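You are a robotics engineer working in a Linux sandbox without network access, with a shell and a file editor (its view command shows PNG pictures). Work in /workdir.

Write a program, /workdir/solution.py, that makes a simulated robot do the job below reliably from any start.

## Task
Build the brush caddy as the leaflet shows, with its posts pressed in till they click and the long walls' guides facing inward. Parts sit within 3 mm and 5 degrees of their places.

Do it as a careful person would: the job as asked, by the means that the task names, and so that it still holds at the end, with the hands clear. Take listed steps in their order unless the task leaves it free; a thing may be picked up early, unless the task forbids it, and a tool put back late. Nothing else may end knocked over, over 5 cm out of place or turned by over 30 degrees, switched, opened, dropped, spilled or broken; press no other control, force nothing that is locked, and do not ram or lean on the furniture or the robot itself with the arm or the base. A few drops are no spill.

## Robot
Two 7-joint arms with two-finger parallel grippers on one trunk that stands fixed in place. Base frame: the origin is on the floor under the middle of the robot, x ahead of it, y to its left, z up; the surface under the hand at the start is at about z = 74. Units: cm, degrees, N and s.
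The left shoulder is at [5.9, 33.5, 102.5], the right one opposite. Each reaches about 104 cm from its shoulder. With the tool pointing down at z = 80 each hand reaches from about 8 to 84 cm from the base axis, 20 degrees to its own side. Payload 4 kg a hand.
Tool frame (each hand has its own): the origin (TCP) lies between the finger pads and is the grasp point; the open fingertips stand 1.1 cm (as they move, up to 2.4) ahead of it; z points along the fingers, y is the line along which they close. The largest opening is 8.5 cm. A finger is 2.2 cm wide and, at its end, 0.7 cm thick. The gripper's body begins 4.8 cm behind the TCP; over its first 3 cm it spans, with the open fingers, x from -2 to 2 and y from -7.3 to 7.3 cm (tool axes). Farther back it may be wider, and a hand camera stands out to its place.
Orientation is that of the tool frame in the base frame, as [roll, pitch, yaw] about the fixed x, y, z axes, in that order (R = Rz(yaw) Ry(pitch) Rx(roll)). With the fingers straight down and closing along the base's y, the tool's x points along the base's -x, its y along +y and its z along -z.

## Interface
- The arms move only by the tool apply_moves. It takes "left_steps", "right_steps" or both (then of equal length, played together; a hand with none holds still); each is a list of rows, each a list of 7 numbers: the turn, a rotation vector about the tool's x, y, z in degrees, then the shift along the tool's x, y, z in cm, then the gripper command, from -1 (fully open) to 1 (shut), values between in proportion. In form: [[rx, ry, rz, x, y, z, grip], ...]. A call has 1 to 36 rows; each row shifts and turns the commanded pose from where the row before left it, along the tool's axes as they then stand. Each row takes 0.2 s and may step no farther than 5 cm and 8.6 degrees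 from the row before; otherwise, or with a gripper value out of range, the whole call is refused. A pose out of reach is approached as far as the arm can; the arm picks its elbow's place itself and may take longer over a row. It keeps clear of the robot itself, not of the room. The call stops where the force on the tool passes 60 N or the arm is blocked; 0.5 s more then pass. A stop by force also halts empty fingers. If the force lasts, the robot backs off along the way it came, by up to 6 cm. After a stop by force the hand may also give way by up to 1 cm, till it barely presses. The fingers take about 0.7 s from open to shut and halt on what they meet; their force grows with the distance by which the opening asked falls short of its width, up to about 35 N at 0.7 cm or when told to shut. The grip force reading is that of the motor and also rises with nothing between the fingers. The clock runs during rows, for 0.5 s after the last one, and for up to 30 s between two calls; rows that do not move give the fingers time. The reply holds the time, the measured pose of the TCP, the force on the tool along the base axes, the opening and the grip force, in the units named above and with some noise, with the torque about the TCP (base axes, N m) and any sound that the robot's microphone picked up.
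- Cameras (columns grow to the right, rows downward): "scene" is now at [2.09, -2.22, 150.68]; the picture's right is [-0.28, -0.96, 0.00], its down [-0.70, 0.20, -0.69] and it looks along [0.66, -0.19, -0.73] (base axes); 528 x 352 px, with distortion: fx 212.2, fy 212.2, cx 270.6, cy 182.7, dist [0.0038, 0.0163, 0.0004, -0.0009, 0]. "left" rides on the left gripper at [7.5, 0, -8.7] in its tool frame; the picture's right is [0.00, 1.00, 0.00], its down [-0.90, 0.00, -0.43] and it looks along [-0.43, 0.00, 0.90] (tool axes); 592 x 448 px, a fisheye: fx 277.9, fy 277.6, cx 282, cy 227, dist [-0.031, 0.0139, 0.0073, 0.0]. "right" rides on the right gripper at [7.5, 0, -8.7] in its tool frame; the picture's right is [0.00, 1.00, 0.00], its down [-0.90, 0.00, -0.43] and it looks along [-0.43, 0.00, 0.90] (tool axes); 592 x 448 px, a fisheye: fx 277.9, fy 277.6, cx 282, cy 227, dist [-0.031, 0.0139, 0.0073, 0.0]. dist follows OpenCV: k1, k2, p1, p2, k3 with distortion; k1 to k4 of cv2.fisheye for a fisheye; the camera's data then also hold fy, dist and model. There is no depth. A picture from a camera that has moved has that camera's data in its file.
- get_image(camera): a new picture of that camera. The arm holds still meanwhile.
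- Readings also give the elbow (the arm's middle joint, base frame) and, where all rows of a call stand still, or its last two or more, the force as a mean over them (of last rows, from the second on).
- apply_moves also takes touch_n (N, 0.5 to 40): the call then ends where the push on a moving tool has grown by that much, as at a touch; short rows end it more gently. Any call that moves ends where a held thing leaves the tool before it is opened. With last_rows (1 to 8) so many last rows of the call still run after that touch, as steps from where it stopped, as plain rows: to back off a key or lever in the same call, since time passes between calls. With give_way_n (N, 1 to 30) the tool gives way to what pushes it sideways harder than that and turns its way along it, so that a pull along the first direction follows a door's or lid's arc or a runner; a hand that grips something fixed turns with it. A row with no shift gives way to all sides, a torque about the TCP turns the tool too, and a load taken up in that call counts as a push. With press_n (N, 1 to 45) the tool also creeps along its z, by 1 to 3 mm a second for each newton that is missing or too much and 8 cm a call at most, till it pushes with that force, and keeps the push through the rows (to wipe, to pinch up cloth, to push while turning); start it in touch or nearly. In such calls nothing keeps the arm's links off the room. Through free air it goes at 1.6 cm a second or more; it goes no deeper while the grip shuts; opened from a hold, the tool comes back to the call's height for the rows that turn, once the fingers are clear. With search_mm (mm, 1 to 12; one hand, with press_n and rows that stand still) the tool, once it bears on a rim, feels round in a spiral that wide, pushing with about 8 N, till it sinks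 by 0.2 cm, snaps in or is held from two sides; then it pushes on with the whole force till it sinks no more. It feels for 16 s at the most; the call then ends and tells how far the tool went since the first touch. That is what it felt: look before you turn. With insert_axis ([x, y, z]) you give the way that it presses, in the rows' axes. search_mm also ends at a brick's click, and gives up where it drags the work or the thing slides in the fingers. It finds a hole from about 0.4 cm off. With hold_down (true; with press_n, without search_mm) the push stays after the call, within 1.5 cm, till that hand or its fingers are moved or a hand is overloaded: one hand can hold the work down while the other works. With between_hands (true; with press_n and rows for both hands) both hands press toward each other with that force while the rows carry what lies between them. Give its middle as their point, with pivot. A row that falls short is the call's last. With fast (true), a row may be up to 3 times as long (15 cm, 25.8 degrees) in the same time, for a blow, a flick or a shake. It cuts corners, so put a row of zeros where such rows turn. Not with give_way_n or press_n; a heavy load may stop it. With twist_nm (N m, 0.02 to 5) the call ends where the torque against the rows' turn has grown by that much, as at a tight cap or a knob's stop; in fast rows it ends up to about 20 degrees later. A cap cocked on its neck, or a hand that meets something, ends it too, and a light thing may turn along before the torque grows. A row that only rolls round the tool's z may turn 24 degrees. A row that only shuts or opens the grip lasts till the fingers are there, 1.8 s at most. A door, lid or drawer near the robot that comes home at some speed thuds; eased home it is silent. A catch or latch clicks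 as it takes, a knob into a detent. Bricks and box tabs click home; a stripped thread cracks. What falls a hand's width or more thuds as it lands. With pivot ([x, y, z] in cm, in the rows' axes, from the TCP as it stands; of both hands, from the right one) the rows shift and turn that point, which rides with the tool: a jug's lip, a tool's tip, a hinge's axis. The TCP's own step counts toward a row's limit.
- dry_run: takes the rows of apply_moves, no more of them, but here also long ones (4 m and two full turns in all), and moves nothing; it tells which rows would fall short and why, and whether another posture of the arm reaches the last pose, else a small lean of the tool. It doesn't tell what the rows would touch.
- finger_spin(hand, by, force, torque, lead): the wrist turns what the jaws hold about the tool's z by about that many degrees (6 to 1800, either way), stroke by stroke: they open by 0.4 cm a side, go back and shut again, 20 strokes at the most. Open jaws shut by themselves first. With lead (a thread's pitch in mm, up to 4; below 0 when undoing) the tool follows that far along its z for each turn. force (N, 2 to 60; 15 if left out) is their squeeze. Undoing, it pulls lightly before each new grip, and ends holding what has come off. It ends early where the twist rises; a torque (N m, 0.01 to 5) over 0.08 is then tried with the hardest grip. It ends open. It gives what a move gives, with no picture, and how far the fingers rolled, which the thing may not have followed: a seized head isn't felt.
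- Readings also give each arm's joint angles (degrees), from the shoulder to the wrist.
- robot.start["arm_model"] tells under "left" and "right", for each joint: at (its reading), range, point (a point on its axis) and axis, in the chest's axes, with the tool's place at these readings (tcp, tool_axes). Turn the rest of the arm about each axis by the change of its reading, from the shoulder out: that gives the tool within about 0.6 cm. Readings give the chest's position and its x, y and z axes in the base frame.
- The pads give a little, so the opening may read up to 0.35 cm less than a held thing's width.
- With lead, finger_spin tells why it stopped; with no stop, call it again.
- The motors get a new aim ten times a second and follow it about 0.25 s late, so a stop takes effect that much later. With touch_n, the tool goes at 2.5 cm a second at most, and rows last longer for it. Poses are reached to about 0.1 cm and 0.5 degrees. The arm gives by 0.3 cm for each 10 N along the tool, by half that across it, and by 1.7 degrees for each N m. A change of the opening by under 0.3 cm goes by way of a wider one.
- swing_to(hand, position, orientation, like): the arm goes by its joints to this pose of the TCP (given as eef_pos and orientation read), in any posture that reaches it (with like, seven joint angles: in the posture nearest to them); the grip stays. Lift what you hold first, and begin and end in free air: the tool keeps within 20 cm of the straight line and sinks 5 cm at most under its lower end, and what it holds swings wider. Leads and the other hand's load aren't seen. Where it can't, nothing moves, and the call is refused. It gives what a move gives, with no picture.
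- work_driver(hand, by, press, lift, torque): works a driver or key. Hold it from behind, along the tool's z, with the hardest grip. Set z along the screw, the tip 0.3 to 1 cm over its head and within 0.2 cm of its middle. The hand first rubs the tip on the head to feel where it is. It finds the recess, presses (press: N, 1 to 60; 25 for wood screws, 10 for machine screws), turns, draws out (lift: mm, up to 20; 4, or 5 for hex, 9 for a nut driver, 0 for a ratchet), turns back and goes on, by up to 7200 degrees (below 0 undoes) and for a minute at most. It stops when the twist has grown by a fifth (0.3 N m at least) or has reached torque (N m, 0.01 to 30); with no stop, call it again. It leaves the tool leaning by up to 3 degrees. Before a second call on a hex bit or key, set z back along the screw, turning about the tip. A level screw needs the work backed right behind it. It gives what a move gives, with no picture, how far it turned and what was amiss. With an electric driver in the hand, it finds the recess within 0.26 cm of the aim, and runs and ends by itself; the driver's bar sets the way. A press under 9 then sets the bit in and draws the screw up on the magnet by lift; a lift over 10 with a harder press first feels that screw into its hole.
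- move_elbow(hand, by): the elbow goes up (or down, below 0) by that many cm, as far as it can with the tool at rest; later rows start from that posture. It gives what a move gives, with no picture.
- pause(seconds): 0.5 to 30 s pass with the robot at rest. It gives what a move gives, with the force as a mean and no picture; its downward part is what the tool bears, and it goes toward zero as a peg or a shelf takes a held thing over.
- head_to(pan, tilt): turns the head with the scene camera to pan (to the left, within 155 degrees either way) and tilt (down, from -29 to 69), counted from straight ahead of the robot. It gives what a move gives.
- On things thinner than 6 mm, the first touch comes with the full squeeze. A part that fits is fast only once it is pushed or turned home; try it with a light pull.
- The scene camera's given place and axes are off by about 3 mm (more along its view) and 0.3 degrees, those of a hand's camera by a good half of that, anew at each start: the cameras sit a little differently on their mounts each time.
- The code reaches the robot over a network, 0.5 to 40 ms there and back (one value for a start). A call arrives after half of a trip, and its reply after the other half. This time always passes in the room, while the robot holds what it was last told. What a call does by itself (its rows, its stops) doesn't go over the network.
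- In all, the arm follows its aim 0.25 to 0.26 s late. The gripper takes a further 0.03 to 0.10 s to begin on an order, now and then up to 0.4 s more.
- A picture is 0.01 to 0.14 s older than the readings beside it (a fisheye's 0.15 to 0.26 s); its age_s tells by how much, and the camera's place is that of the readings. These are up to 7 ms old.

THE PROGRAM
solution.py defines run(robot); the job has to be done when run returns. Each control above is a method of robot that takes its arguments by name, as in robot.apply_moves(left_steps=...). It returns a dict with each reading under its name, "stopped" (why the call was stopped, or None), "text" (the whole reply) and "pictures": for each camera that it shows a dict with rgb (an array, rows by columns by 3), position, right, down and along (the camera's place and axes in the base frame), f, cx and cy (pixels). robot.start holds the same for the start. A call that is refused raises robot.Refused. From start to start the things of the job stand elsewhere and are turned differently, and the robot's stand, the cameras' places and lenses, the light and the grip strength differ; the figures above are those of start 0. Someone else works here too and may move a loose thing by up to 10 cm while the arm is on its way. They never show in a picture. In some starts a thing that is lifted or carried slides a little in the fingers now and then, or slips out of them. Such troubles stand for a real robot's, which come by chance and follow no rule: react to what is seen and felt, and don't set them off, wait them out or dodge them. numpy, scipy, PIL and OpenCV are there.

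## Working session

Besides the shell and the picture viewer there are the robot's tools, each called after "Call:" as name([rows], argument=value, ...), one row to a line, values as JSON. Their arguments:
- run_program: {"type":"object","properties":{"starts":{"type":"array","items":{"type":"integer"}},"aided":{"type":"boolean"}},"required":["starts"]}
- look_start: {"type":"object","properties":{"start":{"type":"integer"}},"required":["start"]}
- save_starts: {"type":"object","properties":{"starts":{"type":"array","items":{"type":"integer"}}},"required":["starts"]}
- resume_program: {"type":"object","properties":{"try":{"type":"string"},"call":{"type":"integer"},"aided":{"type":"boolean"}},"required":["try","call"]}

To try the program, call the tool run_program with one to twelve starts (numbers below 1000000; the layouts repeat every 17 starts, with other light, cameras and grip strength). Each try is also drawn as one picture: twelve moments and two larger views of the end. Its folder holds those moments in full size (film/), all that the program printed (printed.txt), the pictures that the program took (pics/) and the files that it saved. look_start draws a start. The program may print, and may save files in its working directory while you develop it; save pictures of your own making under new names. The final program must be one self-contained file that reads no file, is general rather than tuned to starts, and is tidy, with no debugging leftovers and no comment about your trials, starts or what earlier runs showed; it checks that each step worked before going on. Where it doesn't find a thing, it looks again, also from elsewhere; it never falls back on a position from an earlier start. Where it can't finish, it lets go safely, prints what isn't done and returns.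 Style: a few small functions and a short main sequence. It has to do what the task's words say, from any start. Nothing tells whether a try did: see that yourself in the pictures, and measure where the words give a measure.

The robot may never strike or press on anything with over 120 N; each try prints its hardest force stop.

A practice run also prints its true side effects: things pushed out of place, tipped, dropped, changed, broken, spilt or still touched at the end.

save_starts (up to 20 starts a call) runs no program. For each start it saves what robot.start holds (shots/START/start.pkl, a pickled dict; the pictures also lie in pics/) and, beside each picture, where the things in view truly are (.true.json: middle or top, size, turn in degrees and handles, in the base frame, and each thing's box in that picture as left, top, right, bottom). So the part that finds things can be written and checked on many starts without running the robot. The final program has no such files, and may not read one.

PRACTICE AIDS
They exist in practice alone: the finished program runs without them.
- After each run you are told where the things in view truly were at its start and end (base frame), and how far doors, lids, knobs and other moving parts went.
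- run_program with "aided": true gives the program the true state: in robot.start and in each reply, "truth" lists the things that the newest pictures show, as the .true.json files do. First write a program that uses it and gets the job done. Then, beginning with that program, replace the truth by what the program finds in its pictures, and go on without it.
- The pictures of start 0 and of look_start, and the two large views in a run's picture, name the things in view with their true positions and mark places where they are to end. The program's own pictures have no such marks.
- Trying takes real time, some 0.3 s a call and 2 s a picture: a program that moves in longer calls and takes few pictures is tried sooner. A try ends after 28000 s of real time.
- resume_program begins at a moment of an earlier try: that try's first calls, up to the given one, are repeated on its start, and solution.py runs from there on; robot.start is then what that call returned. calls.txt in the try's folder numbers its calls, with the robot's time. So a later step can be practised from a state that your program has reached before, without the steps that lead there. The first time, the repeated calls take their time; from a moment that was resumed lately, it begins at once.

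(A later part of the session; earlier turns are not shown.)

```bash
cd /workdir && cat src/c_move.py src/d_job.py
```

```text
# ---------------------------------------------------------------- moving

DOWN = frame(pitch=180)
UPPER_ARM, FOREARM, WRIST_TO_TCP, WIDE_OPEN = 42.0, 31.4, 30.9, 8.5
SLOW, TOUCH = 0.15, 6
ELBOW_UP = [0, 20, -20, 90, 10, 72, 138]


def tool(at, yaw, tilt=0):
    return frame(at, yaw, -tilt) @ DOWN


def aimed(at, yaw, tilt, distance):
    """The tool pose from which the hand's camera looks at a point."""
    return tool(at, yaw, tilt) @ frame(np.multiply((0.43, 0, -0.9), distance) - (7.5, 0, -8.7))


def lean_and_yaw(pose):
    """A tool pose as seven numbers: place, lean from straight down (a rotation vector), yaw."""
    lean = unit(np.cross(pose[:3, 2], (0, 0, 1))) * np.degrees(np.arccos(np.clip(-pose[2, 2], -1, 1)))
    return np.r_[pose[:3, 3], lean, heading(from_step(np.r_[0, 0, 0, -lean]) @ pose)]


def wrapped(angle):
    return (angle + 180) % 360 - 180


class Hand:
    def __init__(self, name, side):
        self.name, self.side, self.shoulder = name, side, np.array([5.9, 33.5 * side, 102.5])
        self.pose, self.width, self.twist = np.eye(4), WIDE_OPEN, 0
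        self.mount, self.opening, self.load = np.eye(4), WIDE_OPEN, None

    def posture(self, pose):
        """The arm at a tool pose, elbow up: its reach and bearing, the wrist's bend and twist."""
        span = place(pose, (0, 0, -WRIST_TO_TCP)) - self.shoulder
        along = min((UPPER_ARM ** 2 - FOREARM ** 2 + span @ span) / (2 * norm(span)), UPPER_ARM)
        up = unit(np.cross(span, np.cross((0, 0.2 * self.side, 1), span)))
        elbow = along * unit(span) + np.sqrt(UPPER_ARM ** 2 - along ** 2) * up
        x, y, z = unit(span - elbow) @ pose[:3, :3]
        return norm(span), *np.degrees([np.arctan2(span[1], span[0]), np.arccos(z), -self.side * np.arctan2(y, x)])

    def strain(self, pose):
        """Near 0 for an easy pose, 10 and more for one at the arm's limits."""
        reach, _, bend, twist = self.posture(pose)
        excess = [(reach - 67) / 1.7, (35 - bend) / 5, (bend - 100) / 4, (abs(twist) - 145) / 7]
        return (np.clip(excess, 0, None) ** 2).sum()

    def course(self, goal, unwind):
        """The ends of a straight move; with unwind it turns the way round that the wrist allows."""
        start, end = lean_and_yaw(self.pose), lean_and_yaw(goal)
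        turn = wrapped(end[6] - start[6])
        if unwind:
            _, bearing, _, twist = self.posture(goal)
            needed = bearing - self.posture(self.pose)[1] - self.side * (twist - self.twist)
            turn += 360 * round((needed - turn) / 360)
        end[6] = start[6] + turn
        return start, end

    def rows(self, start, end, count):
        poses = [from_step(at[:6]) @ tool((0, 0, 0), at[6]) for at in np.linspace(start, end, count + 1)]
        return [self.row(to_step(inv(before) @ after)) for before, after in zip(poses, poses[1:])]

    def row(self, step=np.zeros(6)):
        return [*step[3:].tolist(), *step[:3].tolist(), float(1 - 2 * self.opening / WIDE_OPEN)]

    def bringing(self, pose):
        """The tool pose that brings the load to this pose."""
        return pose @ inv(self.load.pose) @ self.pose


class Rig:
    """The robot, with the latest readings."""

    def __init__(self, robot):
        self.robot, self.hands = robot, (Hand("left", 1), Hand("right", -1))
        self.sounds = ""
        self.read(robot.start)

    def other(self, hand):
        return self.hands[hand is self.hands[0]]

    def read(self, reply):
        for hand in self.hands:
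            pose = frame(reply[f"{hand.name}_eef_pos"], *reply[f"{hand.name}_orientation"][::-1])
            if hand.load:
                shift_all([hand.load], pose @ inv(hand.pose))
            hand.pose, hand.width = pose, reply[f"{hand.name}_width"]
            hand.twist = reply[f"{hand.name}_joint angles"][6]
            hand.torque = np.array(reply[f"{hand.name}_wrist_torque"])
        self.sounds += str(reply.get("heard", ""))
        return reply

    def send(self, rows, **options):
        """Plays each hand's rows until they end or the robot stops."""
        for first in range(0, max(map(len, rows.values())), 36):
            steps = {f"{hand.name}_steps": own[first:first + 36] for hand, own in rows.items()}
            reply = self.read(self.robot.apply_moves(**steps, **options))
            for hand in self.hands:
                if hand.load and hand.width < max(HANDLING[hand.load.shape].width - 0.8, 0.12):
                    lost, hand.load = hand.load, None
                    raise Trouble(f"the {lost.shape.name} slipped out")
            if reply["stopped"]:
                break
        return reply

    def move(self, goals, step=4.5, unwind=False, **options):
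        """Moves the hands straight to their goals, by at most step a row."""
        courses = {hand: hand.course(goal, unwind) for hand, goal in goals.items()}
        count = 1 + int(max(max(norm(way[:3]) / step, (norm(way[3:6]) + abs(way[6])) / 8.4)
                            for way in (end - start for start, end in courses.values())))
        return self.send({hand: hand.rows(*course, count) for hand, course in courses.items()}, **options)

    def swing(self, hand, goal):
        angles = Rotation.from_matrix(goal[:3, :3]).as_euler("xyz", degrees=True)
        self.read(self.robot.swing_to(hand=hand.name, position=goal[:3, 3].tolist(), orientation=angles.tolist(),
                                      like=ELBOW_UP[:6] + [float(hand.posture(goal)[3])]))

    def travel(self, goals):
        """Moves the hands through the free air over the parts."""
        self.move(goals, unwind=True)
        for hand, goal in goals.items():
            if not near(hand.pose, goal, 1.5, 4):
                self.swing(hand, goal)

    def sink(self, hand, by, step, force=TOUCH):
        """Goes straight down; returns whether it got there without a touch."""
        return not self.move({hand: raised(hand.pose, -by)}, step, touch_n=force)["stopped"]

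    def creep(self, hand, goal):
        """Comes down to the goal, slowly at the end, since the arm is true only in slow moves."""
        return (not self.move({hand: raised(goal, 2.2)}, 0.5, touch_n=TOUCH)["stopped"]
                and self.sink(hand, 1.2, SLOW)
                and not self.move({hand: goal}, SLOW, touch_n=TOUCH)["stopped"])

    def fingers(self, hand, opening):
        hand.opening = opening
        return self.send({hand: [hand.row()]})

    def look(self, *hands):
        self.read(self.robot.pause(seconds=0.5))
        grippers = [(hand.pose, hand_boxes(hand.width)) for hand in self.hands]
        return [View(self.robot.get_image(camera=hand.name)["pictures"][hand.name], hand, grippers)
                for hand in hands or self.hands]


# ---------------------------------------------------------------- choosing grips and viewpoints

CLEAR = 87.3  # a height above all the parts
Handling = namedtuple("Handling", "spots yaws width depth turns entry")
HANDLING = {
    GRATE: Handling([(x, 0, 0) for x in (0, -2, 2, -4, 4)], (0, 180), 4.9, 1.2, (0, 180), 1.0),
    POST: Handling([(0, 0, 9)], (0, 90, 180, 270), 2.0, 3.6, (0, 90, 180, 270), 1.0),
    LONG_WALL: Handling([(0, 0.25, 8.6)], (0, 180), 0.9, 3.4, (0,), 9.0),
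    END_WALL: Handling([(0, 0, 8.6)], (0, 180), 0.4, 3.4, (0, 180), 9.0),
    DIVIDER: Handling([(0, 0, 7.7)], (0, 180), 0.4, 3.4, (0, 180), 7.8),
    RIM: Handling([(2 * sx, 4.1 * sy, 0) for sx, sy in product(SIGNS, SIGNS)], (0, 180), 2.0, 1.3, (0, 180), 1.0)}
GAP = 1.7  # how much wider than a part the fingers open


def aloft(shape, pose):
    """The upright pose straight above this one at which the part clears all others."""
    return frame((*pose[:2, 3], CLEAR - shape.boxes[:, 2].min()), heading(pose))


def clash(pose, width, points):
    """How deep the points reach into a gripper that comes down to this pose."""
    points = points[norm(points - pose[:3, 3], axis=1) < 16]
    boxes = hand_boxes(width)
    return max(depth_in(boxes, place(inv(raised(pose, by)), points)).max(initial=-9) for by in (0, 2, 4))


def crowding(pose, other_pose):
    """Near 0 while the two grippers keep well apart, 10 and more when they come close."""
    boxes = hand_boxes(WIDE_OPEN)
    return max(depth_in(boxes, place(inv(pose) @ other_pose, lattice(boxes, 3))).max() + 6, 0) ** 2


def choose_grip(rig, part, goal, scene):
    """The hand, its pose relative to the part, and the part's goal, that suit both ends best."""
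    shape, how = part.shape, HANDLING[part.shape]
    points = np.vstack([place(other.pose, other.shape.edges[:, :3]) for other in scene if other is not part])
    options = []
    slope = np.degrees(np.arcsin(part.pose[2, 1]))
    rolls = (0, -slope / 2) if abs(slope) > 6 else (0,)
    for spot, roll, yaw, tilt in product(how.spots, rolls, how.yaws, (0, 12, -12, 24, -24, 34, -34)):
        centre = frame(np.subtract(spot, (0, 0, how.depth / 2)))
        grip, first = (centre @ frame(roll=by) @ tool((0, 0, 0), yaw, tilt)
                       @ frame((0, 0, how.depth / 2 - fingertip(how.width))) for by in (0, roll))

        def cost(hand, pose, held):
            return (hand.strain(pose @ held) + hand.strain(aloft(shape, pose) @ grip)
                    + 30 * max(clash(pose @ held, how.width + GAP, points) + 0.6, 0) ** 2)

        for hand in rig.hands:
            pick = (cost(hand, part.pose, first) + (tilt / 15) ** 2 + 0.5 * abs(spot[0]) + abs(roll) / 5
                    + 0.2 * max(-hand.side * (part.pose - goal)[1, 3], 0))
            if pick < min((option[0] for option in options), default=np.inf):
                options += [(pick + cost(hand, turned, grip), hand, grip, turned, first)
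                            for turned in (goal @ frame(yaw=turn) for turn in how.turns)]
    return min(options, key=lambda option: option[0])[1:]


def viewpoint(hand, spot, other_poses):
    """A pose from which this hand sees the spot from the side, clear of the other hand."""
    options = [(aimed((*spot[:2], CLEAR), yaw * hand.side, 35, distance), distance / 5 + abs(yaw - 280) / 30)
               for yaw, distance in product((255, 270, 285, 300), (34, 38, 43, 49, 56))]
    return min(options, key=lambda option: option[1] + hand.strain(option[0])
               + sum(crowding(option[0], pose) for pose in other_poses))[0]


def showing(hand, hover):
    """The pose near hover that turns the load's gripped side to the other hand."""
    corners = place(inv(hand.pose), hand.load.corners)
    poses = [hover @ frame(yaw=turn) for turn in ((0, 25, -25, 50, -50, 75, -75) if hand.load.stands else (0,))]
    poses = [raised(pose, CLEAR - place(pose, corners)[:, 2].min()) for pose in poses]
    return min(poses, key=lambda pose: hand.strain(pose) + 6 * max(0.85 - abs(pose[1, 1]), 0)
               + norm(to_step(inv(hover) @ pose)) / 100)


def parked(hand, base):
    return aimed((*base.pose[:2, 3], CLEAR), 285 * hand.side, 35, 54)


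# ---------------------------------------------------------------- finding the parts

BASE_TOP = 75.55
ON_TABLE = (0.5, 0.5, 0.02, 0.02, 0.02, 2)
LEANING = (0.7, 0.5, 0.6, 4, 5, 4)
IN_HAND = (0.3, 0.05, 0.4, 1, 2.5, 0.3)
IN_PLACE = (0.15, 0.15, 0.3, 1, 1, 1)
SURE = 0.55  # the agreement from which a part counts as seen
SURVEY = [((45, 22, 105), 15), ((62, 28, 103), 25), ((56, 42, 103), 25)]


def laid_out():
    """The loose parts in the groups that they come in, each with the turns that tell it apart."""
    return [([Part(RIM, frame((0, 0, 77.4)))], 180),
            ([Part(POST, frame((0, 6 * i, 75.6))) for i in range(4)], 180),
            ([Part(LONG_WALL, frame((x, 0, 74.6), 90)) for x in (0, 5.5)]
             + [Part(END_WALL, frame((-5.95, 5.8 * s, 74.6), 90)) for s in SIGNS], 360),
            ([Part(DIVIDER, frame((0, 0, 74.6)))], 180),
            ([Part(GRATE, frame((0, 0, 76.6)))], 180)]


def search(parts, views, scene, turns):
    """Looks all over the table for parts that stand together; returns their agreement."""
    others = set(scene) - set(parts)
    changes = candidates(parts, views, np.arange(0, turns, 3), others, 3)
    if parts[0].shape is not GRATE:
        return fit_best(parts, views, changes, ON_TABLE, others)
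    flat = frame((*parts[0].pose[:2, 3], 76.6), heading(parts[0].pose))
    changes = [change @ flat @ frame((x, 0, 0), roll=roll) @ inv(parts[0].pose)
               for change, x, roll in product(changes, (-0.6, 0.6), (-17, 0, 17))]
    return fit_best(parts, views, changes, LEANING, others)


def survey(rig, stops):
    views = []
    for (x, y, z), yaw in stops:
        rig.travel({hand: tool((x, y * hand.side, z), yaw * hand.side, 5) for hand in rig.hands})
        views += rig.look()
    return views


def find_base(rig):
    """Finds the base and, on it, sets both cameras right. Returns it with the pictures taken."""
    for stops in (SURVEY[:2], SURVEY, SURVEY):
        base, views = Part(BASE, frame((0, 0, BASE_TOP))), survey(rig, stops)
        if search([base], views, (), 180) < 0.3:
            continue
        x, y = base.pose[:2, 3]
        rig.travel({hand: tool((x - 2, y + 17 * hand.side, 94), 170 * hand.side) for hand in rig.hands})
        views += rig.look()
        rig.travel({hand: aimed((x, y, 88), 285 * hand.side, 35, 35) for hand in rig.hands})
        views += rig.look()
        fit([base], views, ON_TABLE, calibrate=rig.hands)
        if min(agreement([base], pair) for pair in (views[:2], views[-4:-2], views[-2:])) > 0.45:
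            return base, views
        for hand in rig.hands:
            hand.mount = np.eye(4)
    raise Trouble("the base was not found")


def find_parts(rig, base, views):
    loose = []
    for parts, turns in laid_out():
        if search(parts, views, [base] + loose, turns) < SURE:
            views = survey(rig, SURVEY[::-1])
            if search(parts, views, [base] + loose, turns) < SURE:
                raise Trouble(f"the {parts[0].shape.name} was not found")
        loose += parts
    return loose


# ---------------------------------------------------------------- the job

STEPS = ([(GRATE, frame((0, 0, 0.8)))]
         + [(POST, frame(corner)) for corner in CORNERS]
         + [(LONG_WALL, frame((0, -3.9 * s, 0), 90 - 90 * s)) for s in SIGNS]
         + [(END_WALL, frame((7.4 * s, 0, 0), 90)) for s in SIGNS]
         + [(DIVIDER, frame((0, 0, 0.8), 90)), (RIM, frame((0, 0, 9.8)))])


def locate(rig, parts, scene, views):
    """Measures the parts in the views and returns True, or else finds them elsewhere."""
    trial = [Part(part.shape, part.pose) for part in parts]
    if fit_best(trial, views, [np.eye(4)], ON_TABLE, set(scene) - set(parts)) > SURE:
        shift_all(parts, trial[0].pose @ inv(parts[0].pose))
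        return True
    raise Trouble(f"the {parts[0].shape.name} is not where it was")


def pick_up(rig, part, goal, caddy, loose):
    how = HANDLING[part.shape]
    hand, grip, goal, first = choose_grip(rig, part, goal, caddy + loose)
    hand.opening = how.width + GAP
    rig.travel({hand: aloft(part.shape, part.pose) @ grip, rig.other(hand): parked(rig.other(hand), caddy[0])})
    locate(rig, [part], caddy + loose, rig.look(hand))
    rig.move({hand: raised(part.pose @ first, how.depth + 2)})
    rig.creep(hand, part.pose @ first)
    rig.fingers(hand, 0)
    if abs(hand.width - how.width) > 0.4:
        raise Trouble(f"the {part.shape.name} was not gripped")
    hand.load, part.pose = part, hand.pose @ inv(grip)
    rig.move({hand: raised(hand.pose, 2.5)}, step=1)
    rig.move({hand: hand.bringing(aloft(part.shape, part.pose))}, step=3)
    return hand, goal


def measure_load(hand, views, scene):
    """Finds how the part sits in the fingers, where it may have slid."""
    part = hand.load
    slides = [frame((0, 0, -by)) for by in (-0.7, 0, 1, 2, 3)]
    return fit_best([part], views, slides, IN_HAND, scene, inv(part.pose) @ hand.pose)


def take_aim(rig, hand, slot, caddy, loose):
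    """Holds the part over its place while both cameras measure it and the caddy."""
    part, other, goal = hand.load, rig.other(hand), caddy[0].pose @ slot
    hover = hand.bringing(aloft(part.shape, goal))
    shown = showing(hand, hover)
    rig.travel({hand: shown, other: viewpoint(other, goal[:3, 3], [shown, hover, hand.bringing(goal)])})
    views = rig.look()
    measure_load(hand, views, caddy + loose)
    locate(rig, caddy, caddy + loose, views)
    rig.move({hand: hand.bringing(aloft(part.shape, caddy[0].pose @ slot))})


def lower(rig, hand, goal):
    """Lowers the load into its place; returns whether it went in."""
    part, entry = hand.load, HANDLING[hand.load.shape].entry
    rig.sounds = ""
    free = rig.creep(hand, hand.bringing(raised(goal, entry + 0.3)))
    print("at entry", to_step(inv(goal) @ part.pose), hand.torque)
    free = free and rig.sink(hand, 1.1 if part.shape is POST else 1.4, SLOW)
    print("entered", to_step(inv(goal) @ part.pose), hand.torque)
    if free and entry > 2:
        rig.sink(hand, part.pose[2, 3] - goal[2, 3] + 0.4, 0.4)
    print("down", to_step(inv(goal) @ part.pose), hand.torque)
    inside = part.pose[2, 3] - goal[2, 3] < 0.7
    if part.shape is not POST:
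        return inside
    for force in (10, 25):
        if inside and (force < 20 or "snap" not in rig.sounds):
            rig.sink(hand, 1.3, SLOW, force)
    return "snap" in rig.sounds


def put_in(rig, hand, slot, caddy, loose):
    part = hand.load
    for offset in ((0, 0), (0, 0), (0.12, 0), (-0.12, 0), (0, 0.12), (0, -0.12)):
        take_aim(rig, hand, slot, caddy, loose)
        hover, goal = hand.pose, caddy[0].pose @ slot
        if lower(rig, hand, goal @ frame((*offset, 0))):
            break
        rig.move({hand: raised(hand.pose, hover[2, 3] - hand.pose[2, 3])}, step=2)
    else:
        raise Trouble(f"the {part.shape.name} does not go in")
    hand.load, part.pose = None, goal
    rig.fingers(hand, HANDLING[part.shape].width + GAP)
    rig.move({hand: raised(hand.pose, HANDLING[part.shape].depth + 1)}, step=1.5)
    hand.opening = WIDE_OPEN
    rig.move({hand: raised(hover, 2)}, step=3)
    views = rig.look()
    locate(rig, caddy, caddy + loose, views)
    part.pose = caddy[0].pose @ slot
    seen = Part(part.shape, part.pose)
    share = fit_best([seen], views, [np.eye(4), frame((0, 0, 0.8))], IN_PLACE, set(caddy + loose) - {part})
    print("placed", round(share, 2), to_step(inv(part.pose) @ seen.pose))


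def install(rig, shape, slot, caddy, loose):
    part = min((part for part in loose if part.shape is shape), key=lambda part: norm(part.pose[:2, 3]))
    hand, goal = pick_up(rig, part, caddy[0].pose @ slot, caddy, loose)
    put_in(rig, hand, inv(caddy[0].pose) @ goal, caddy, loose)
    loose.remove(part)
    caddy.append(part)


def run(robot):
    rig = Rig(robot)
    for hand in rig.hands:
        (x, y, z), yaw = SURVEY[0]
        rig.swing(hand, tool((x, y * hand.side, z), yaw * hand.side, 5))
    base, views = find_base(rig)
    caddy, loose = [base], find_parts(rig, base, views)
    for shape, slot in STEPS:
        install(rig, shape, slot, caddy, loose)
```

```bash
cd /workdir && cat dev/build.py dev/hooks.py dev/lg.sh dev/v.py; ls; ls runs; ls runs/014_start12
```

```text
import sys,glob,base64
s=''.join(open(f).read() for f in sorted(glob.glob('/workdir/src/*.py')))
a=dict(x.split('=') for x in sys.argv[1:] if '=' in x)
if 'final' not in sys.argv:
    s+=open('/workdir/dev/hooks.py').read()
    s+=f"\n_CALL={a.get('call',0)}\n_STOP={a.get('stop',99)}\n_STATE={base64.b64encode(open(a['state'],'rb').read()) if 'state' in a else None!r}\n"
    if 'extra' in a: s+=open(a['extra']).read()
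compile(s,'solution.py','exec'); open('/workdir/solution.py','w').write(s); print(len(s.split('\n')),'lines')


# ======== dev hooks
import pickle, time, base64, traceback
np.set_printoptions(precision=2, suppress=True, linewidth=200)
_L = dict(n=0, shots=[], t=0, rig=None, truth=None)
_print = print
def print(*a):
    with open('log.txt', 'a') as f: _print(*a, file=f)
def _st(T): return np.r_[T[:3, 3], Rotation.from_matrix(T[:3, :3]).as_euler('xyz', degrees=True)]
class _Robot:
    def __init__(s, r): s.r = r; s.start = r.start; s.Refused = r.Refused
    def __getattr__(s, name):
        def call(**kw):
            _L['n'] += 1
            r = getattr(s.r, name)(**kw)
            _L['t'] = r.get('t', _L['t'])
            if r.get('truth'): _L['truth'] = r['truth']
            if name in ('apply_moves', 'swing_to'):
                hs = [h for h in ('left', 'right') if h + '_steps' in kw or kw.get('hand') == h]
                o = {k: v for k, v in kw.items() if not k.endswith('_steps') and k not in ('insert_axis', 'position', 'orientation', 'like')}
                ex = {k: v for k, v in r.items() if k not in ('text', 'pictures', 'truth', 't', 'stopped') and not k.startswith(('left', 'right', 'chest', 'head'))}
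                tx = [l for l in r['text'].split('\n') if l and not l.startswith(('left', 'right', 'chest', 'head', 't:', 'truth'))]
                print(f"   #{_L['n']} t{_L['t']}", name[:5], [len(kw.get(h + '_steps', [])) for h in hs], o or '', *[f"{h[0]} {r[h+'_eef_pos']} F{r[h+'_ft_force']} w{r[h+'_width']}" for h in hs], (r['stopped'] or '')[:70], {k:v for k,v in ex.items() if not k.startswith('stopped')} or '', [l[:160] for l in tx if not l.startswith('stopped')] or '')
            return r
        return call
_look = Rig.look
def _look2(self, *hs):
    v = _look(self, *hs)
    _L['shots'].append(dict(n=_L['n'], pics=[x.lens for x in v], grippers=v[0].grippers, mounts=[x.hand.mount for x in v], names=[x.hand.name for x in v], truth=_L['truth'],
                            parts=[(p.shape.name, p.pose) for p in _L.get('all', [])]))
    print(f"   look {len(_L['shots'])-1} (#{_L['n']})")
    return v
Rig.look = _look2
def _wrap(name, show):
    f = globals()[name]
    def g(*a, **k):
        t = time.process_time(); r = f(*a, **k); show(r, time.process_time() - t, *a, **k); return r
    globals()[name] = g
_wrap('choose_grip', lambda r, t, rig, part, goal, scene, *a: print('  grip', r[0].name, _st(r[3] @ DOWN), np.array(r[0].posture(part.pose @ r[3])), np.array(r[0].posture(aloft(part.shape, r[2]) @ r[1])), round(t, 1)))
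_wrap('search', lambda r, t, parts, *a, **k: print('  search', parts[0].shape.name, np.round(r, 2), _st(parts[0].pose), round(t, 1)))
_fit = fit
def fit(parts, views, spread, scene=(), about=np.eye(4), calibrate=()):
    before = parts[0].pose
    _fit(parts, views, spread, scene, about, calibrate)
    if traceback.extract_stack()[-2].name != 'fit_best':
        print('  fit', parts[0].shape.name, len(parts), _st(parts[0].pose), 'moved', to_step(inv(before) @ parts[0].pose), np.array([agreement(parts, [v], scene) for v in views]))
_wrap('fit_best', lambda r, t, parts, views, changes, spread, scene=(), *a, **k: traceback.extract_stack()[-3].name != 'search' and print('  best', parts[0].shape.name, len(changes), round(r, 2), _st(parts[0].pose), np.array([agreement(parts, [v], scene) for v in views]), round(t, 1)))
_install = install
def install(rig, shape, slot, caddy, loose):
    k = len(caddy) - 1
    _L['all'] = caddy + loose
    if k < _L.get('skip', 0): return
    if k >= _STOP: raise SystemExit
    print(f"STEP {k} {shape.name} after call {_L['n']}")
    pickle.dump(dict(n=_L['n'], k=k, caddy=[(p.shape.name, p.pose) for p in caddy], loose=[(p.shape.name, p.pose) for p in loose], hands=[(h.mount, h.opening) for h in rig.hands]), open(f'state{k}.pkl', 'wb'))
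    return _install(rig, shape, slot, caddy, loose)
_run = run
def run(robot):
    robot = _Robot(robot)
    try:
        if _STATE:
            S = pickle.loads(base64.b64decode(_STATE)); rig = Rig(robot); _L['n'] = _CALL or S['n']
            shapes = {s.name: s for s in [BASE, *HANDLING]}
            caddy, loose = ([Part(shapes[n], T) for n, T in S[k]] for k in ('caddy', 'loose'))
            for h, (m, o) in zip(rig.hands, S['hands']): h.mount, h.opening = m, 8.5
            for shape, slot in STEPS[S['k']:]: install(rig, shape, slot, caddy, loose)
        else: _run(robot)
    except SystemExit: pass
    except Exception: print(traceback.format_exc()); _print(traceback.format_exc()[-300:])
    finally: pickle.dump(_L['shots'], open('shots.pkl', 'wb'))
#!/bin/bash
# short log: no plain moves
grep -vE '^   look|^   #[0-9]+ t[0-9.]+ apply \[[0-9, ]+\] (\{.touch_n.: 6\})? ?[lr] \[[^]]*\] F\[[^]]*\] w[0-9.]+( r \[[^]]*\] F\[[^]]*\] w[0-9.]+)? *$' /workdir/runs/$1*/log.txt | sed -E "s/stopped in row ([0-9]+) \((left|right) hand\): the force on the tool changed by as ?m?u?c?h?/TOUCH \1/; s/\['heard[^]]*\]//; s/ +/ /g; s/\{'touch_n': 6\}//" | cut -c1-${2:-200}
# usage: v.py run out cols size look:hand ...   (overlay of the model at that look)
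exec(open('/workdir/dev/t.py').read())
SH={s.name:s for s in (BASE,GRATE,POST,LONG_WALL,END_WALL,DIVIDER,RIM)}
def load(run):
    S=pickle.load(open(glob.glob(f'/workdir/runs/{run}*/shots.pkl')[0],'rb'))
    for s in S:
        s['hands']=[H(n) for n in s.get('names',('left','right'))]
        for h,m in zip(s['hands'],s['mounts']): h.mount=m
        s['views']=[View(p,h,s['grippers']) for p,h in zip(s['pics'],s['hands'])]
        s['P']=[Part(SH[n],T) for n,T in s['parts']]
    return S
def raw(v,c=None,r=None,size=600):
    im=(255*(v.lens['rgb']/255.)**.7).astype(np.uint8)
    if c is not None:
        u=v.project(np.array(c,float)); h=int(r*v.lens['f']/norm(v.pose[:3,3]-c))
        k=size/(2*h); im=cv2.warpAffine(im,np.array([[k,0,size/2-k*u[0]],[0,k,size/2-k*u[1]]]),(size,size),flags=cv2.INTER_CUBIC)
    else: im=cv2.resize(im,(size,size*448//592),interpolation=cv2.INTER_CUBIC)
    return np.ascontiguousarray(im[::-1,::-1])
def over(v,parts,c,r,size=600,scene=()):
    im=np.ascontiguousarray(raw(v,c,r,size)[::-1,::-1]); u=v.project(np.array(c,float)); h=int(r*v.lens['f']/norm(v.pose[:3,3]-c)); k=size/(2*h); off=np.arange(-3,3.1,.5)
    for p in parts:
        _,px,n=outline(v,p,{*scene,*parts})
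        if not len(px): continue
        d,w=nearest_edges(edge_profiles(v,p,px,n,off),off)
        for q,dd,ww in zip(px,d,w): cv2.circle(im,tuple(np.int32((k*(q-u)+size/2)*16)),20,(0,255,0) if abs(dd)<.9 and ww>.5 else (255,0,0),-1,cv2.LINE_AA,4)
    return im[::-1,::-1]
dev
pics
runs
shots
solution.py
src
start0
002_start0
003_start0
004_start0
005_start2
005_start3
005_start9
006_start12
006_start2
006_start3
006_start5
006_start8
006_start9
007_start0
008_start0
009_start0
010_start0
011_start0
012_start0
013_start0
014_start0
014_start12
014_start5
calls.txt
film
film.png
log.txt
pics
printed.txt
shots.pkl
solution.py
state0.pkl
```

```bash
cd /workdir && dev/lg.sh 014_start12 220 | head -80
```

```text
 #1 t2.6 swing [0] {'hand': 'left'} l [44.98, 21.99, 105.0] F[0.4, -0.3, 0.4] w8.51 
 #2 t4.0 swing [0] {'hand': 'right'} r [44.99, -22.02, 104.95] F[-0.3, 0.4, -0.2] w8.53 
 search base 0.71 [53.87 4.13 75.56 -0. 0. 75.24] 2.6
 fit base 1 [53.97 4.33 75.56 0. 0. 75.28] moved [ 0.21 -0.04 -0. 0. 0. 0.04] [0.83 0.91 0.86 0.65 0.89 0.89 0.91 0.9 ]
 search top rim 0.74 [ 56.87 -23.2 77.43 0. -0. 82.53] 4.8
 search post 0.85 [ 66.16 -15.33 75.6 -0. 0. 172.55] 6.0
 search long wall 0.95 [55.81 33.04 74.59 -0. 0. 88.52] 8.2
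 search divider 0.92 [43.3 33.36 74.6 0. 0. 88.75] 7.1
 search drain grate 0.82 [ 64.05 -43. 76.48 -18.58 -0.18 108.23] 14.6
STEP 0 drain grate after call 18
 grip right [ -0.32 0. 0.89 0. -12. 0. ] [ 54.44 -20.57 37.97 -36.31] [ 58.67 34.03 54.74 -141.87] 1.4
 best drain grate 1 0.89 [ 64. -42.92 76.47 -18.58 -0.05 108.59] [0.89] 0.1
 best drain grate 5 0.79 [53.96 4.33 89.36 -0.62 -0.75 74.94] [0.64 0.87] 0.9
 best base 1 0.92 [53.91 4.32 75.56 0. 0. 75.34] [0.91 0.77] 0.1
at entry [-0.09 0.04 1.21 -0.24 0.26 0.08] [ 0.01 -0.02 0. ]
 #37 t85.6 apply [10]  r [53.8, 3.92, 77.91] F[-0.5, -0.7, 0.4] w4.93 TOUCH 8 
entered [-0.09 0.13 0.7 -0.24 0.26 -0.02] [-0.03 -0.01 0. ]
down [-0.09 0.13 0.7 -0.24 0.26 -0.02] [-0.03 -0.01 0. ]
 best drain grate 5 0.78 [54. 4.31 89.17 0.19 -0.12 74.96] [0.61 0.89] 0.8
 best base 1 0.91 [53.87 4.31 75.56 0. 0. 75.38] [0.91 0.72] 0.1
at entry [-0. 0.06 1.24 -0.1 0.18 0.12] [-0.03 0. 0.02]
 #47 t102.0 apply [10]  r [53.94, 4.02, 77.95] F[-0.5, -1.0, 1.3] w4.93 TOUCH 8 
entered [ 0.08 -0.02 0.75 -0.1 0.18 0.12] [-0.01 -0.01 -0.02]
down [ 0.08 -0.02 0.75 -0.1 0.18 0.12] [-0.01 -0.01 -0.02]
 best drain grate 5 0.79 [53.92 4.45 89.11 0.02 -0.38 75.48] [0.63 0.88] 0.8
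 best base 1 0.92 [53.86 4.31 75.57 0. 0. 75.34] [0.91 0.76] 0.1
at entry [ 0.02 0.05 1.28 -0.08 -0.38 0.11] [ 0.02 -0.01 0. ]
 #57 t118.2 apply [10]  r [53.87, 4.04, 77.95] F[-0.6, -0.4, 0.1] w4.93 TOUCH 7 
entered [-0.02 0.07 0.75 -0.08 -0.38 0.11] [-0.03 0.01 -0.02]
down [-0.02 0.07 0.75 -0.08 -0.38 0.11] [-0.03 0.01 -0.02]
 best drain grate 5 0.78 [53.87 4.27 89.03 0.28 0.2 75.48] [0.62 0.88] 0.9
 best base 1 0.92 [53.87 4.31 75.57 0. 0. 75.37] [0.91 0.75] 0.1
at entry [ 0.05 0.01 1.39 -0.11 0.1 -0.27] [-0.03 -0.02 0. ]
 #67 t134.5 apply [10]  r [53.87, 3.84, 77.95] F[-0.7, -0.1, 0.9] w4.93 TOUCH 8 
entered [ 0.03 0.01 0.75 0.19 -0.1 0.09] [ 0.01 -0.02 -0.06]
down [ 0.03 0.01 0.75 0.19 -0.1 0.09] [ 0.01 -0.02 -0.06]
 best drain grate 5 0.79 [53.87 4.25 89.14 0.2 -0.06 75.51] [0.63 0.88] 0.9
 best base 1 0.92 [53.85 4.3 75.57 0. -0. 75.48] [0.91 0.76] 0.1
at entry [ 0.04 -0.02 1.31 0.19 0.04 0.14] [-0.01 0.02 -0.01]
 #77 t150.9 apply [10]  r [53.77, 3.93, 77.94] F[-0.3, -0.3, 0.8] w4.93 TOUCH 8 
entered [-0.02 -0. 0.74 -0.1 0.14 0.08] [ 0.01 -0.06 -0.01]
down [-0.02 -0. 0.74 -0.1 0.14 0.08] [ 0.01 -0.06 -0.01]
 best drain grate 5 0.78 [53.82 4.34 89.1 -0.02 0.05 75.54] [0.62 0.88] 0.9
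 best base 1 0.91 [53.84 4.29 75.57 0. -0. 75.57] [0.91 0.73] 0.1
at entry [-0.07 -0.04 1.29 0.08 0.05 -0.01] [ 0.01 0.02 -0.02]
 #87 t167.2 apply [10]  r [53.95, 3.84, 77.93] F[-0.4, 0.9, 0.7] w4.93 TOUCH 7 
entered [-0.05 0.01 0.72 -0.22 0.05 -0.16] [-0.01 -0.02 -0.02]
down [-0.05 0.01 0.72 -0.22 0.05 -0.16] [-0.01 -0.02 -0.02]
Traceback (most recent call last):
 File "solution.py", line 885, in run
 else: _run(robot)
 ~~~~^^^^^^^
 File "solution.py", line 817, in run
 install(rig, shape, slot, caddy, loose)
 ~~~~~~~^^^^^^^^^^^^^^^^^^^^^^^^^^^^^^^^
 File "solution.py", line 874, in install
 return _install(rig, shape, slot, caddy, loose)
 File "solution.py", line 804, in install
 put_in(rig, hand, inv(caddy[0].pose) @ goal, caddy, loose)
 ~~~~~~^^^^^^^^^^^^^^^^^^^^^^^^^^^^^^^^^^^^^^^^^^^^^^^^^^^^
 File "solution.py", line 787, in put_in
 raise Trouble(f"the {part.shape.name} does not go in")
<run_path>.Trouble: the drain grate does not go in
```

```bash
cd /workdir && grep -E "STEP|placed|best|down|snap|pop|Trace" runs/014_start5/log.txt | cut -c1-170 | sed -E 's/ +/ /g'
```

```text
STEP 0 drain grate after call 18
 best drain grate 1 0.91 [ 49.59 -7.38 77.37 -0.13 0.22 166.56] [0.91] 0.1
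 best drain grate 5 0.76 [ 52.15 -1.84 88.3 0.37 -0.38 109.8 ] [0.7 0.8] 0.9
 best base 1 0.83 [ 51.98 -1.93 75.54 0. -0. 109.61] [0.83 0.61] 0.1
down [-0.13 -0.03 0.02 -0.03 0.02 -0. ] [-0.02 0.06 -0.02]
 best base 1 0.86 [ 51.97 -1.95 75.53 0. -0. 109.57] [0.85 0.77] 0.1
 best drain grate 2 0.92 [ 52.09 -2.01 76.34 0.18 0.18 109.55] [0.9 0.91] 0.4
placed 0.92 [-0.1 -0.09 0.01 0.18 0.18 -0.01]
STEP 1 post after call 43
 best post 1 0.84 [ 60.97 -19.07 75.59 0. -0. 20.75] [0.84] 0.0
 best post 5 0.75 [ 45.65 3.9 87.99 0.5 0.53 109.26] [0.7 0.69] 0.5
 best base 1 0.89 [ 52.07 -1.99 75.53 0. -0. 109.6 ] [0.89 0.86] 0.3
down [ 0.07 0.06 0.21 0.1 -0.26 -0.14] [-0.02 0.03 -0.03]
 #63 t122.5 apply [9] {'touch_n': 10} r [45.79, 3.76, 83.81] F[-0.9, 1.6, 0.1] w2.0 stopped in row 7 (right hand): the force on the tool changed by as muc {'heard': 'sn
 best base 1 0.91 [ 52.12 -1.97 75.53 0. -0. 109.55] [0.89 0.89] 0.3
 best post 2 0.59 [ 45.94 3.74 75.58 -0.14 0.29 109.11] [0.41 0.79] 0.2
placed 0.59 [ 0.05 0.01 0.05 -0.14 0.29 -0.44]
STEP 2 post after call 69
 best post 1 0.81 [ 63.14 -24.68 75.59 0. -0. 21.17] [0.81] 0.1
 best post 5 0.65 [ 53.33 6.46 88.01 -0.93 0.41 109.46] [0.55 0.64] 0.5
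 best base 1 0.9 [ 52.08 -1.99 75.53 0. -0. 109.7 ] [0.85 0.94] 0.3
down [ 0.06 -0.04 0.13 0.07 0.01 -0.24] [ 0. -0.01 0.01]
 #89 t160.7 apply [9] {'touch_n': 10} r [53.41, 6.45, 83.54] F[-0.6, 0.9, -0.8] w2.01 stopped in row 6 (right hand): the force on the tool changed by as muc {'heard': '
 best base 1 0.87 [ 52.08 -1.95 75.54 -0. 0. 109.49] [0.82 0.89] 0.4
 best post 2 0.41 [ 53.21 6.25 75.61 0.44 -0.29 109.2 ] [0.48 0.23] 0.2
placed 0.41 [-0.05 0.1 0.07 0.44 -0.29 -0.3 ]
STEP 3 post after call 95
 best post 1 0.8 [ 65.29 -30.26 75.59 0. -0. 21. ] [0.8] 0.1
 best post 5 0.82 [ 51.08 -10.38 88.44 -0.4 0.4 109.37] [0.78 0.74] 0.6
 best base 1 0.79 [ 52.16 -1.97 75.55 -0. 0. 109.63] [0.77 0.79] 0.6
down [-0.18 0.03 0.97 0.1 0.2 0.14] [0. 0. 0.]
 best post 5 0.84 [ 50.9 -10.25 88.22 -0.22 -0.52 109.74] [0.76 0.79] 0.4
 best base 1 0.8 [ 52.16 -1.95 75.55 -0.01 0. 109.71] [0.79 0.8 ] 0.3
down [-0.02 -0.02 0.9 -0.01 -0.02 0.03] [ 0.03 0.01 -0.01]
 best post 5 0.85 [ 50.99 -10.21 88.34 -0.02 -0.18 109.71] [0.78 0.79] 0.4
 best base 1 0.8 [ 52.13 -1.94 75.56 -0.01 0. 109.64] [0.78 0.8 ] 0.4
down [-0.1 -0. 0.18 -0.21 -0.19 0.06] [ 0.06 0.04 -0.01]
 #135 t231.0 apply [9] {'touch_n': 10} r [50.84, -10.16, 83.53] F[-0.5, -0.3, 1.0] w1.98 stopped in row 6 (right hand): the force on the tool changed by as muc {'heard'
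 best base 1 0.82 [ 52.21 -1.95 75.55 -0.01 0. 110.06] [0.79 0.83] 0.5
 best post 2 0.84 [ 50.92 -10.25 75.65 0.31 0.31 109.69] [0.78 0.79] 0.2
placed 0.84 [ 0.05 0.16 0.1 0.32 0.3 -0.37]
STEP 4 post after call 141
 best post 1 0.81 [ 67.44 -35.89 75.59 0. -0. 21.15] [0.81] 0.0
 best post 5 0.77 [ 57.98 -7.75 88.33 0.26 0.21 110.06] [0.85 0.55] 0.5
 best base 1 0.83 [ 52.15 -1.96 75.55 -0.01 0.01 109.73] [0.76 0.9 ] 0.5
down [ 0.02 0.06 0.32 0.18 -0.29 -0.17] [ 0. -0.02 0.04]
 #161 t272.3 apply [9] {'touch_n': 10} r [58.41, -7.48, 83.54] F[0.1, 0.4, 0.4] w1.99 stopped in row 8 (right hand): the force on the tool changed by as muc {'heard': '
 best base 1 0.82 [ 52.16 -1.95 75.56 -0.02 0.01 109.6 ] [0.75 0.87] 0.6
 best post 2 0.66 [ 58.24 -7.61 75.63 0.36 0.19 109.19] [0.84 0.23] 0.2
placed 0.66 [ 0.03 0.07 0.06 0.38 0.18 -0.41]
STEP 5 long wall after call 167
 best long wall 1 0.85 [58.19 27.96 74.6 -0. 0. 93.22] [0.85] 0.1
 best long wall 5 0.72 [ 55.37 -0.53 87.16 -0.33 0.13 159.17] [0.56 0.73] 0.5
 best base 1 0.82 [ 52.15 -1.96 75.58 -0.02 0.02 109.6 ] [0.76 0.85] 0.5
down [ 0. 0.07 0.26 -0. 0.02 0.07] [ 0.06 0.01 -0.02]
 best base 1 0.78 [ 52.14 -1.95 75.59 -0.03 0.02 109.77] [0.72 0.84] 0.5
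 best long wall 2 0.86 [ 55.81 -0.61 75.69 -0.68 0.21 109.51] [0.8 0.69] 0.1
placed 0.86 [ 0.01 -0.01 0.1 -0.65 0.19 -0.26]
STEP 6 long wall after call 193
 best long wall 1 0.85 [63.77 28.23 74.6 -0. 0. 93.23] [0.85] 0.0
 best long wall 5 0.71 [ 48.54 -3.55 87.04 0.29 -0.63 -20.82] [0.42 0.86] 0.4
 best base 1 0.74 [ 52.13 -2. 75.59 -0.03 0.03 109.17] [0.73 0.75] 0.6
down [-0.09 0. -0. 0.26 -0.2 -0.09] [-0.07 0.05 0.04]
 best base 1 0.72 [ 52.15 -1.93 75.59 -0.04 0.03 109.35] [0.68 0.76] 0.6
 best long wall 2 0.82 [ 48.49 -3.14 75.66 0.19 -0.27 -70.62] [0.74 0.7 ] 0.1
placed 0.82 [-0.07 0.04 0.07 0.15 -0.24 0.03]
STEP 7 end wall after call 219
 best end wall 1 0.77 [52.53 21.81 74.6 -0. 0. 93.47] [0.77] 0.0
 best end wall 5 0.88 [ 49.37 4.93 87.32 -0.15 0.25 -161.02] [0.75 0.84] 0.4
 best base 1 0.76 [ 52.19 -1.94 75.62 -0.04 0.03 109.25] [0.74 0.78] 0.7
down [-0.17 0.02 9.05 0.12 0.51 -0.17] [ 0. 0. -0.01]
 best end wall 5 0.87 [ 49.84 5. 87.34 -0.11 0.32 -160.88] [0.75 0.81] 0.3
 best base 1 0.77 [ 52.17 -1.95 75.63 -0.04 0.04 109.24] [0.74 0.78] 0.7
down [ 0.1 0.12 0.04 0.26 0.08 -0.01] [0.02 0.04 0.02]
 best base 1 0.76 [ 52.17 -1.93 75.64 -0.04 0.04 109.34] [0.73 0.77] 0.7
 best end wall 2 0.81 [ 49.71 5.02 75.59 -0.4 0.05 -160.84] [0.74 0.58] 0.1
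placed 0.81 [ 0.02 0.02 -0.05 -0.45 0.01 -0.18]
STEP 8 end wall after call 255
 best end wall 1 0.77 [51.85 33.36 74.6 -0. 0. 93.41] [0.77] 0.0
 best end wall 5 0.83 [54.72 -8.53 87.24 -0.46 0.81 19.05] [0.74 0.71] 0.4
 best base 1 0.76 [ 52.17 -1.83 75.61 -0.05 0.05 109.34] [0.71 0.81] 0.8
down [ 0.1 -0.04 8.93 0.08 -0.64 0.21] [ 0.02 -0.02 0.02]
 best end wall 5 0.87 [54.71 -8.81 87.24 -0.23 0.01 19.08] [0.78 0.74] 0.4
 best base 1 0.75 [ 52.21 -1.86 75.59 -0.05 0.05 109.51] [0.68 0.83] 0.7
down [ 0.02 0.1 0.06 -0.18 0.06 0.07] [-0.01 0.03 0.01]
 best base 1 0.79 [ 52.2 -1.86 75.57 -0.05 0.06 109.42] [0.72 0.88] 0.7
 best end wall 2 0.77 [54.64 -8.79 75.61 -0.33 -0.03 19.23] [0.77 0. ] 0.1
placed 0.77 [ 0. 0.05 0.03 -0.28 0.02 -0.19]
STEP 9 divider after call 291
 best divider 1 0.77 [45.68 27.25 74.6 -0. 0. 93.12] [0.77] 0.0
 best divider 5 0.87 [ 52.19 -1.95 87.51 -0.25 -0.28 -160.63] [0.74 0.83] 0.4
 best base 1 0.76 [ 52.2 -1.98 75.59 -0.05 0.06 109.31] [0.74 0.78] 0.8
down [ 0.11 0.06 -0.02 0.29 -0.03 0.05] [-0.01 -0.02 -0.01]
 best base 1 0.8 [ 52.18 -1.96 75.61 -0.05 0.07 109.39] [0.78 0.8 ] 0.6
 best divider 2 0.8 [ 52.16 -2. 76.44 -0.11 -0.03 -160.78] [0.75 0.59] 0.1
placed 0.8 [ 0.03 0.03 0.04 -0.17 -0.08 -0.17]
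STEP 10 top rim after call 317
 best top rim 1 0.96 [ 56.56 -30.45 77.37 0. -0. 110.96] [0.96] 0.1
 best top rim 5 0.82 [ 52.24 -2.12 88.07 0.27 -0.08 109.12] [0.71 0.91] 0.9
 best base 1 0.65 [ 52.22 -1.98 75.58 -0.05 0.07 109.58] [0.62 0.66] 0.7
down [-0.1 0.02 1.04 -0.07 -0.05 0.04] [0.05 0.04 0.01]
 best top rim 5 0.82 [ 52.3 -1.9 87.97 -0.07 -0.01 109.7 ] [0.7 0.91] 0.8
 best base 1 0.67 [ 52.15 -2.03 75.57 -0.06 0.07 109.22] [0.67 0.64] 0.6
down [ 0.06 -0.01 0.01 -0.01 -0.18 -0.02] [ 0.06 -0.06 0.05]
 best base 1 0.75 [ 52.21 -1.98 75.57 -0.06 0.07 109.65] [0.67 0.78] 0.8
 best top rim 2 0.87 [ 52.1 -1.96 85.39 0.23 0.13 109.11] [0.77 0.95] 0.4
placed 0.87 [ 0.04 0.08 0.02 0.29 0.06 -0.55]
```

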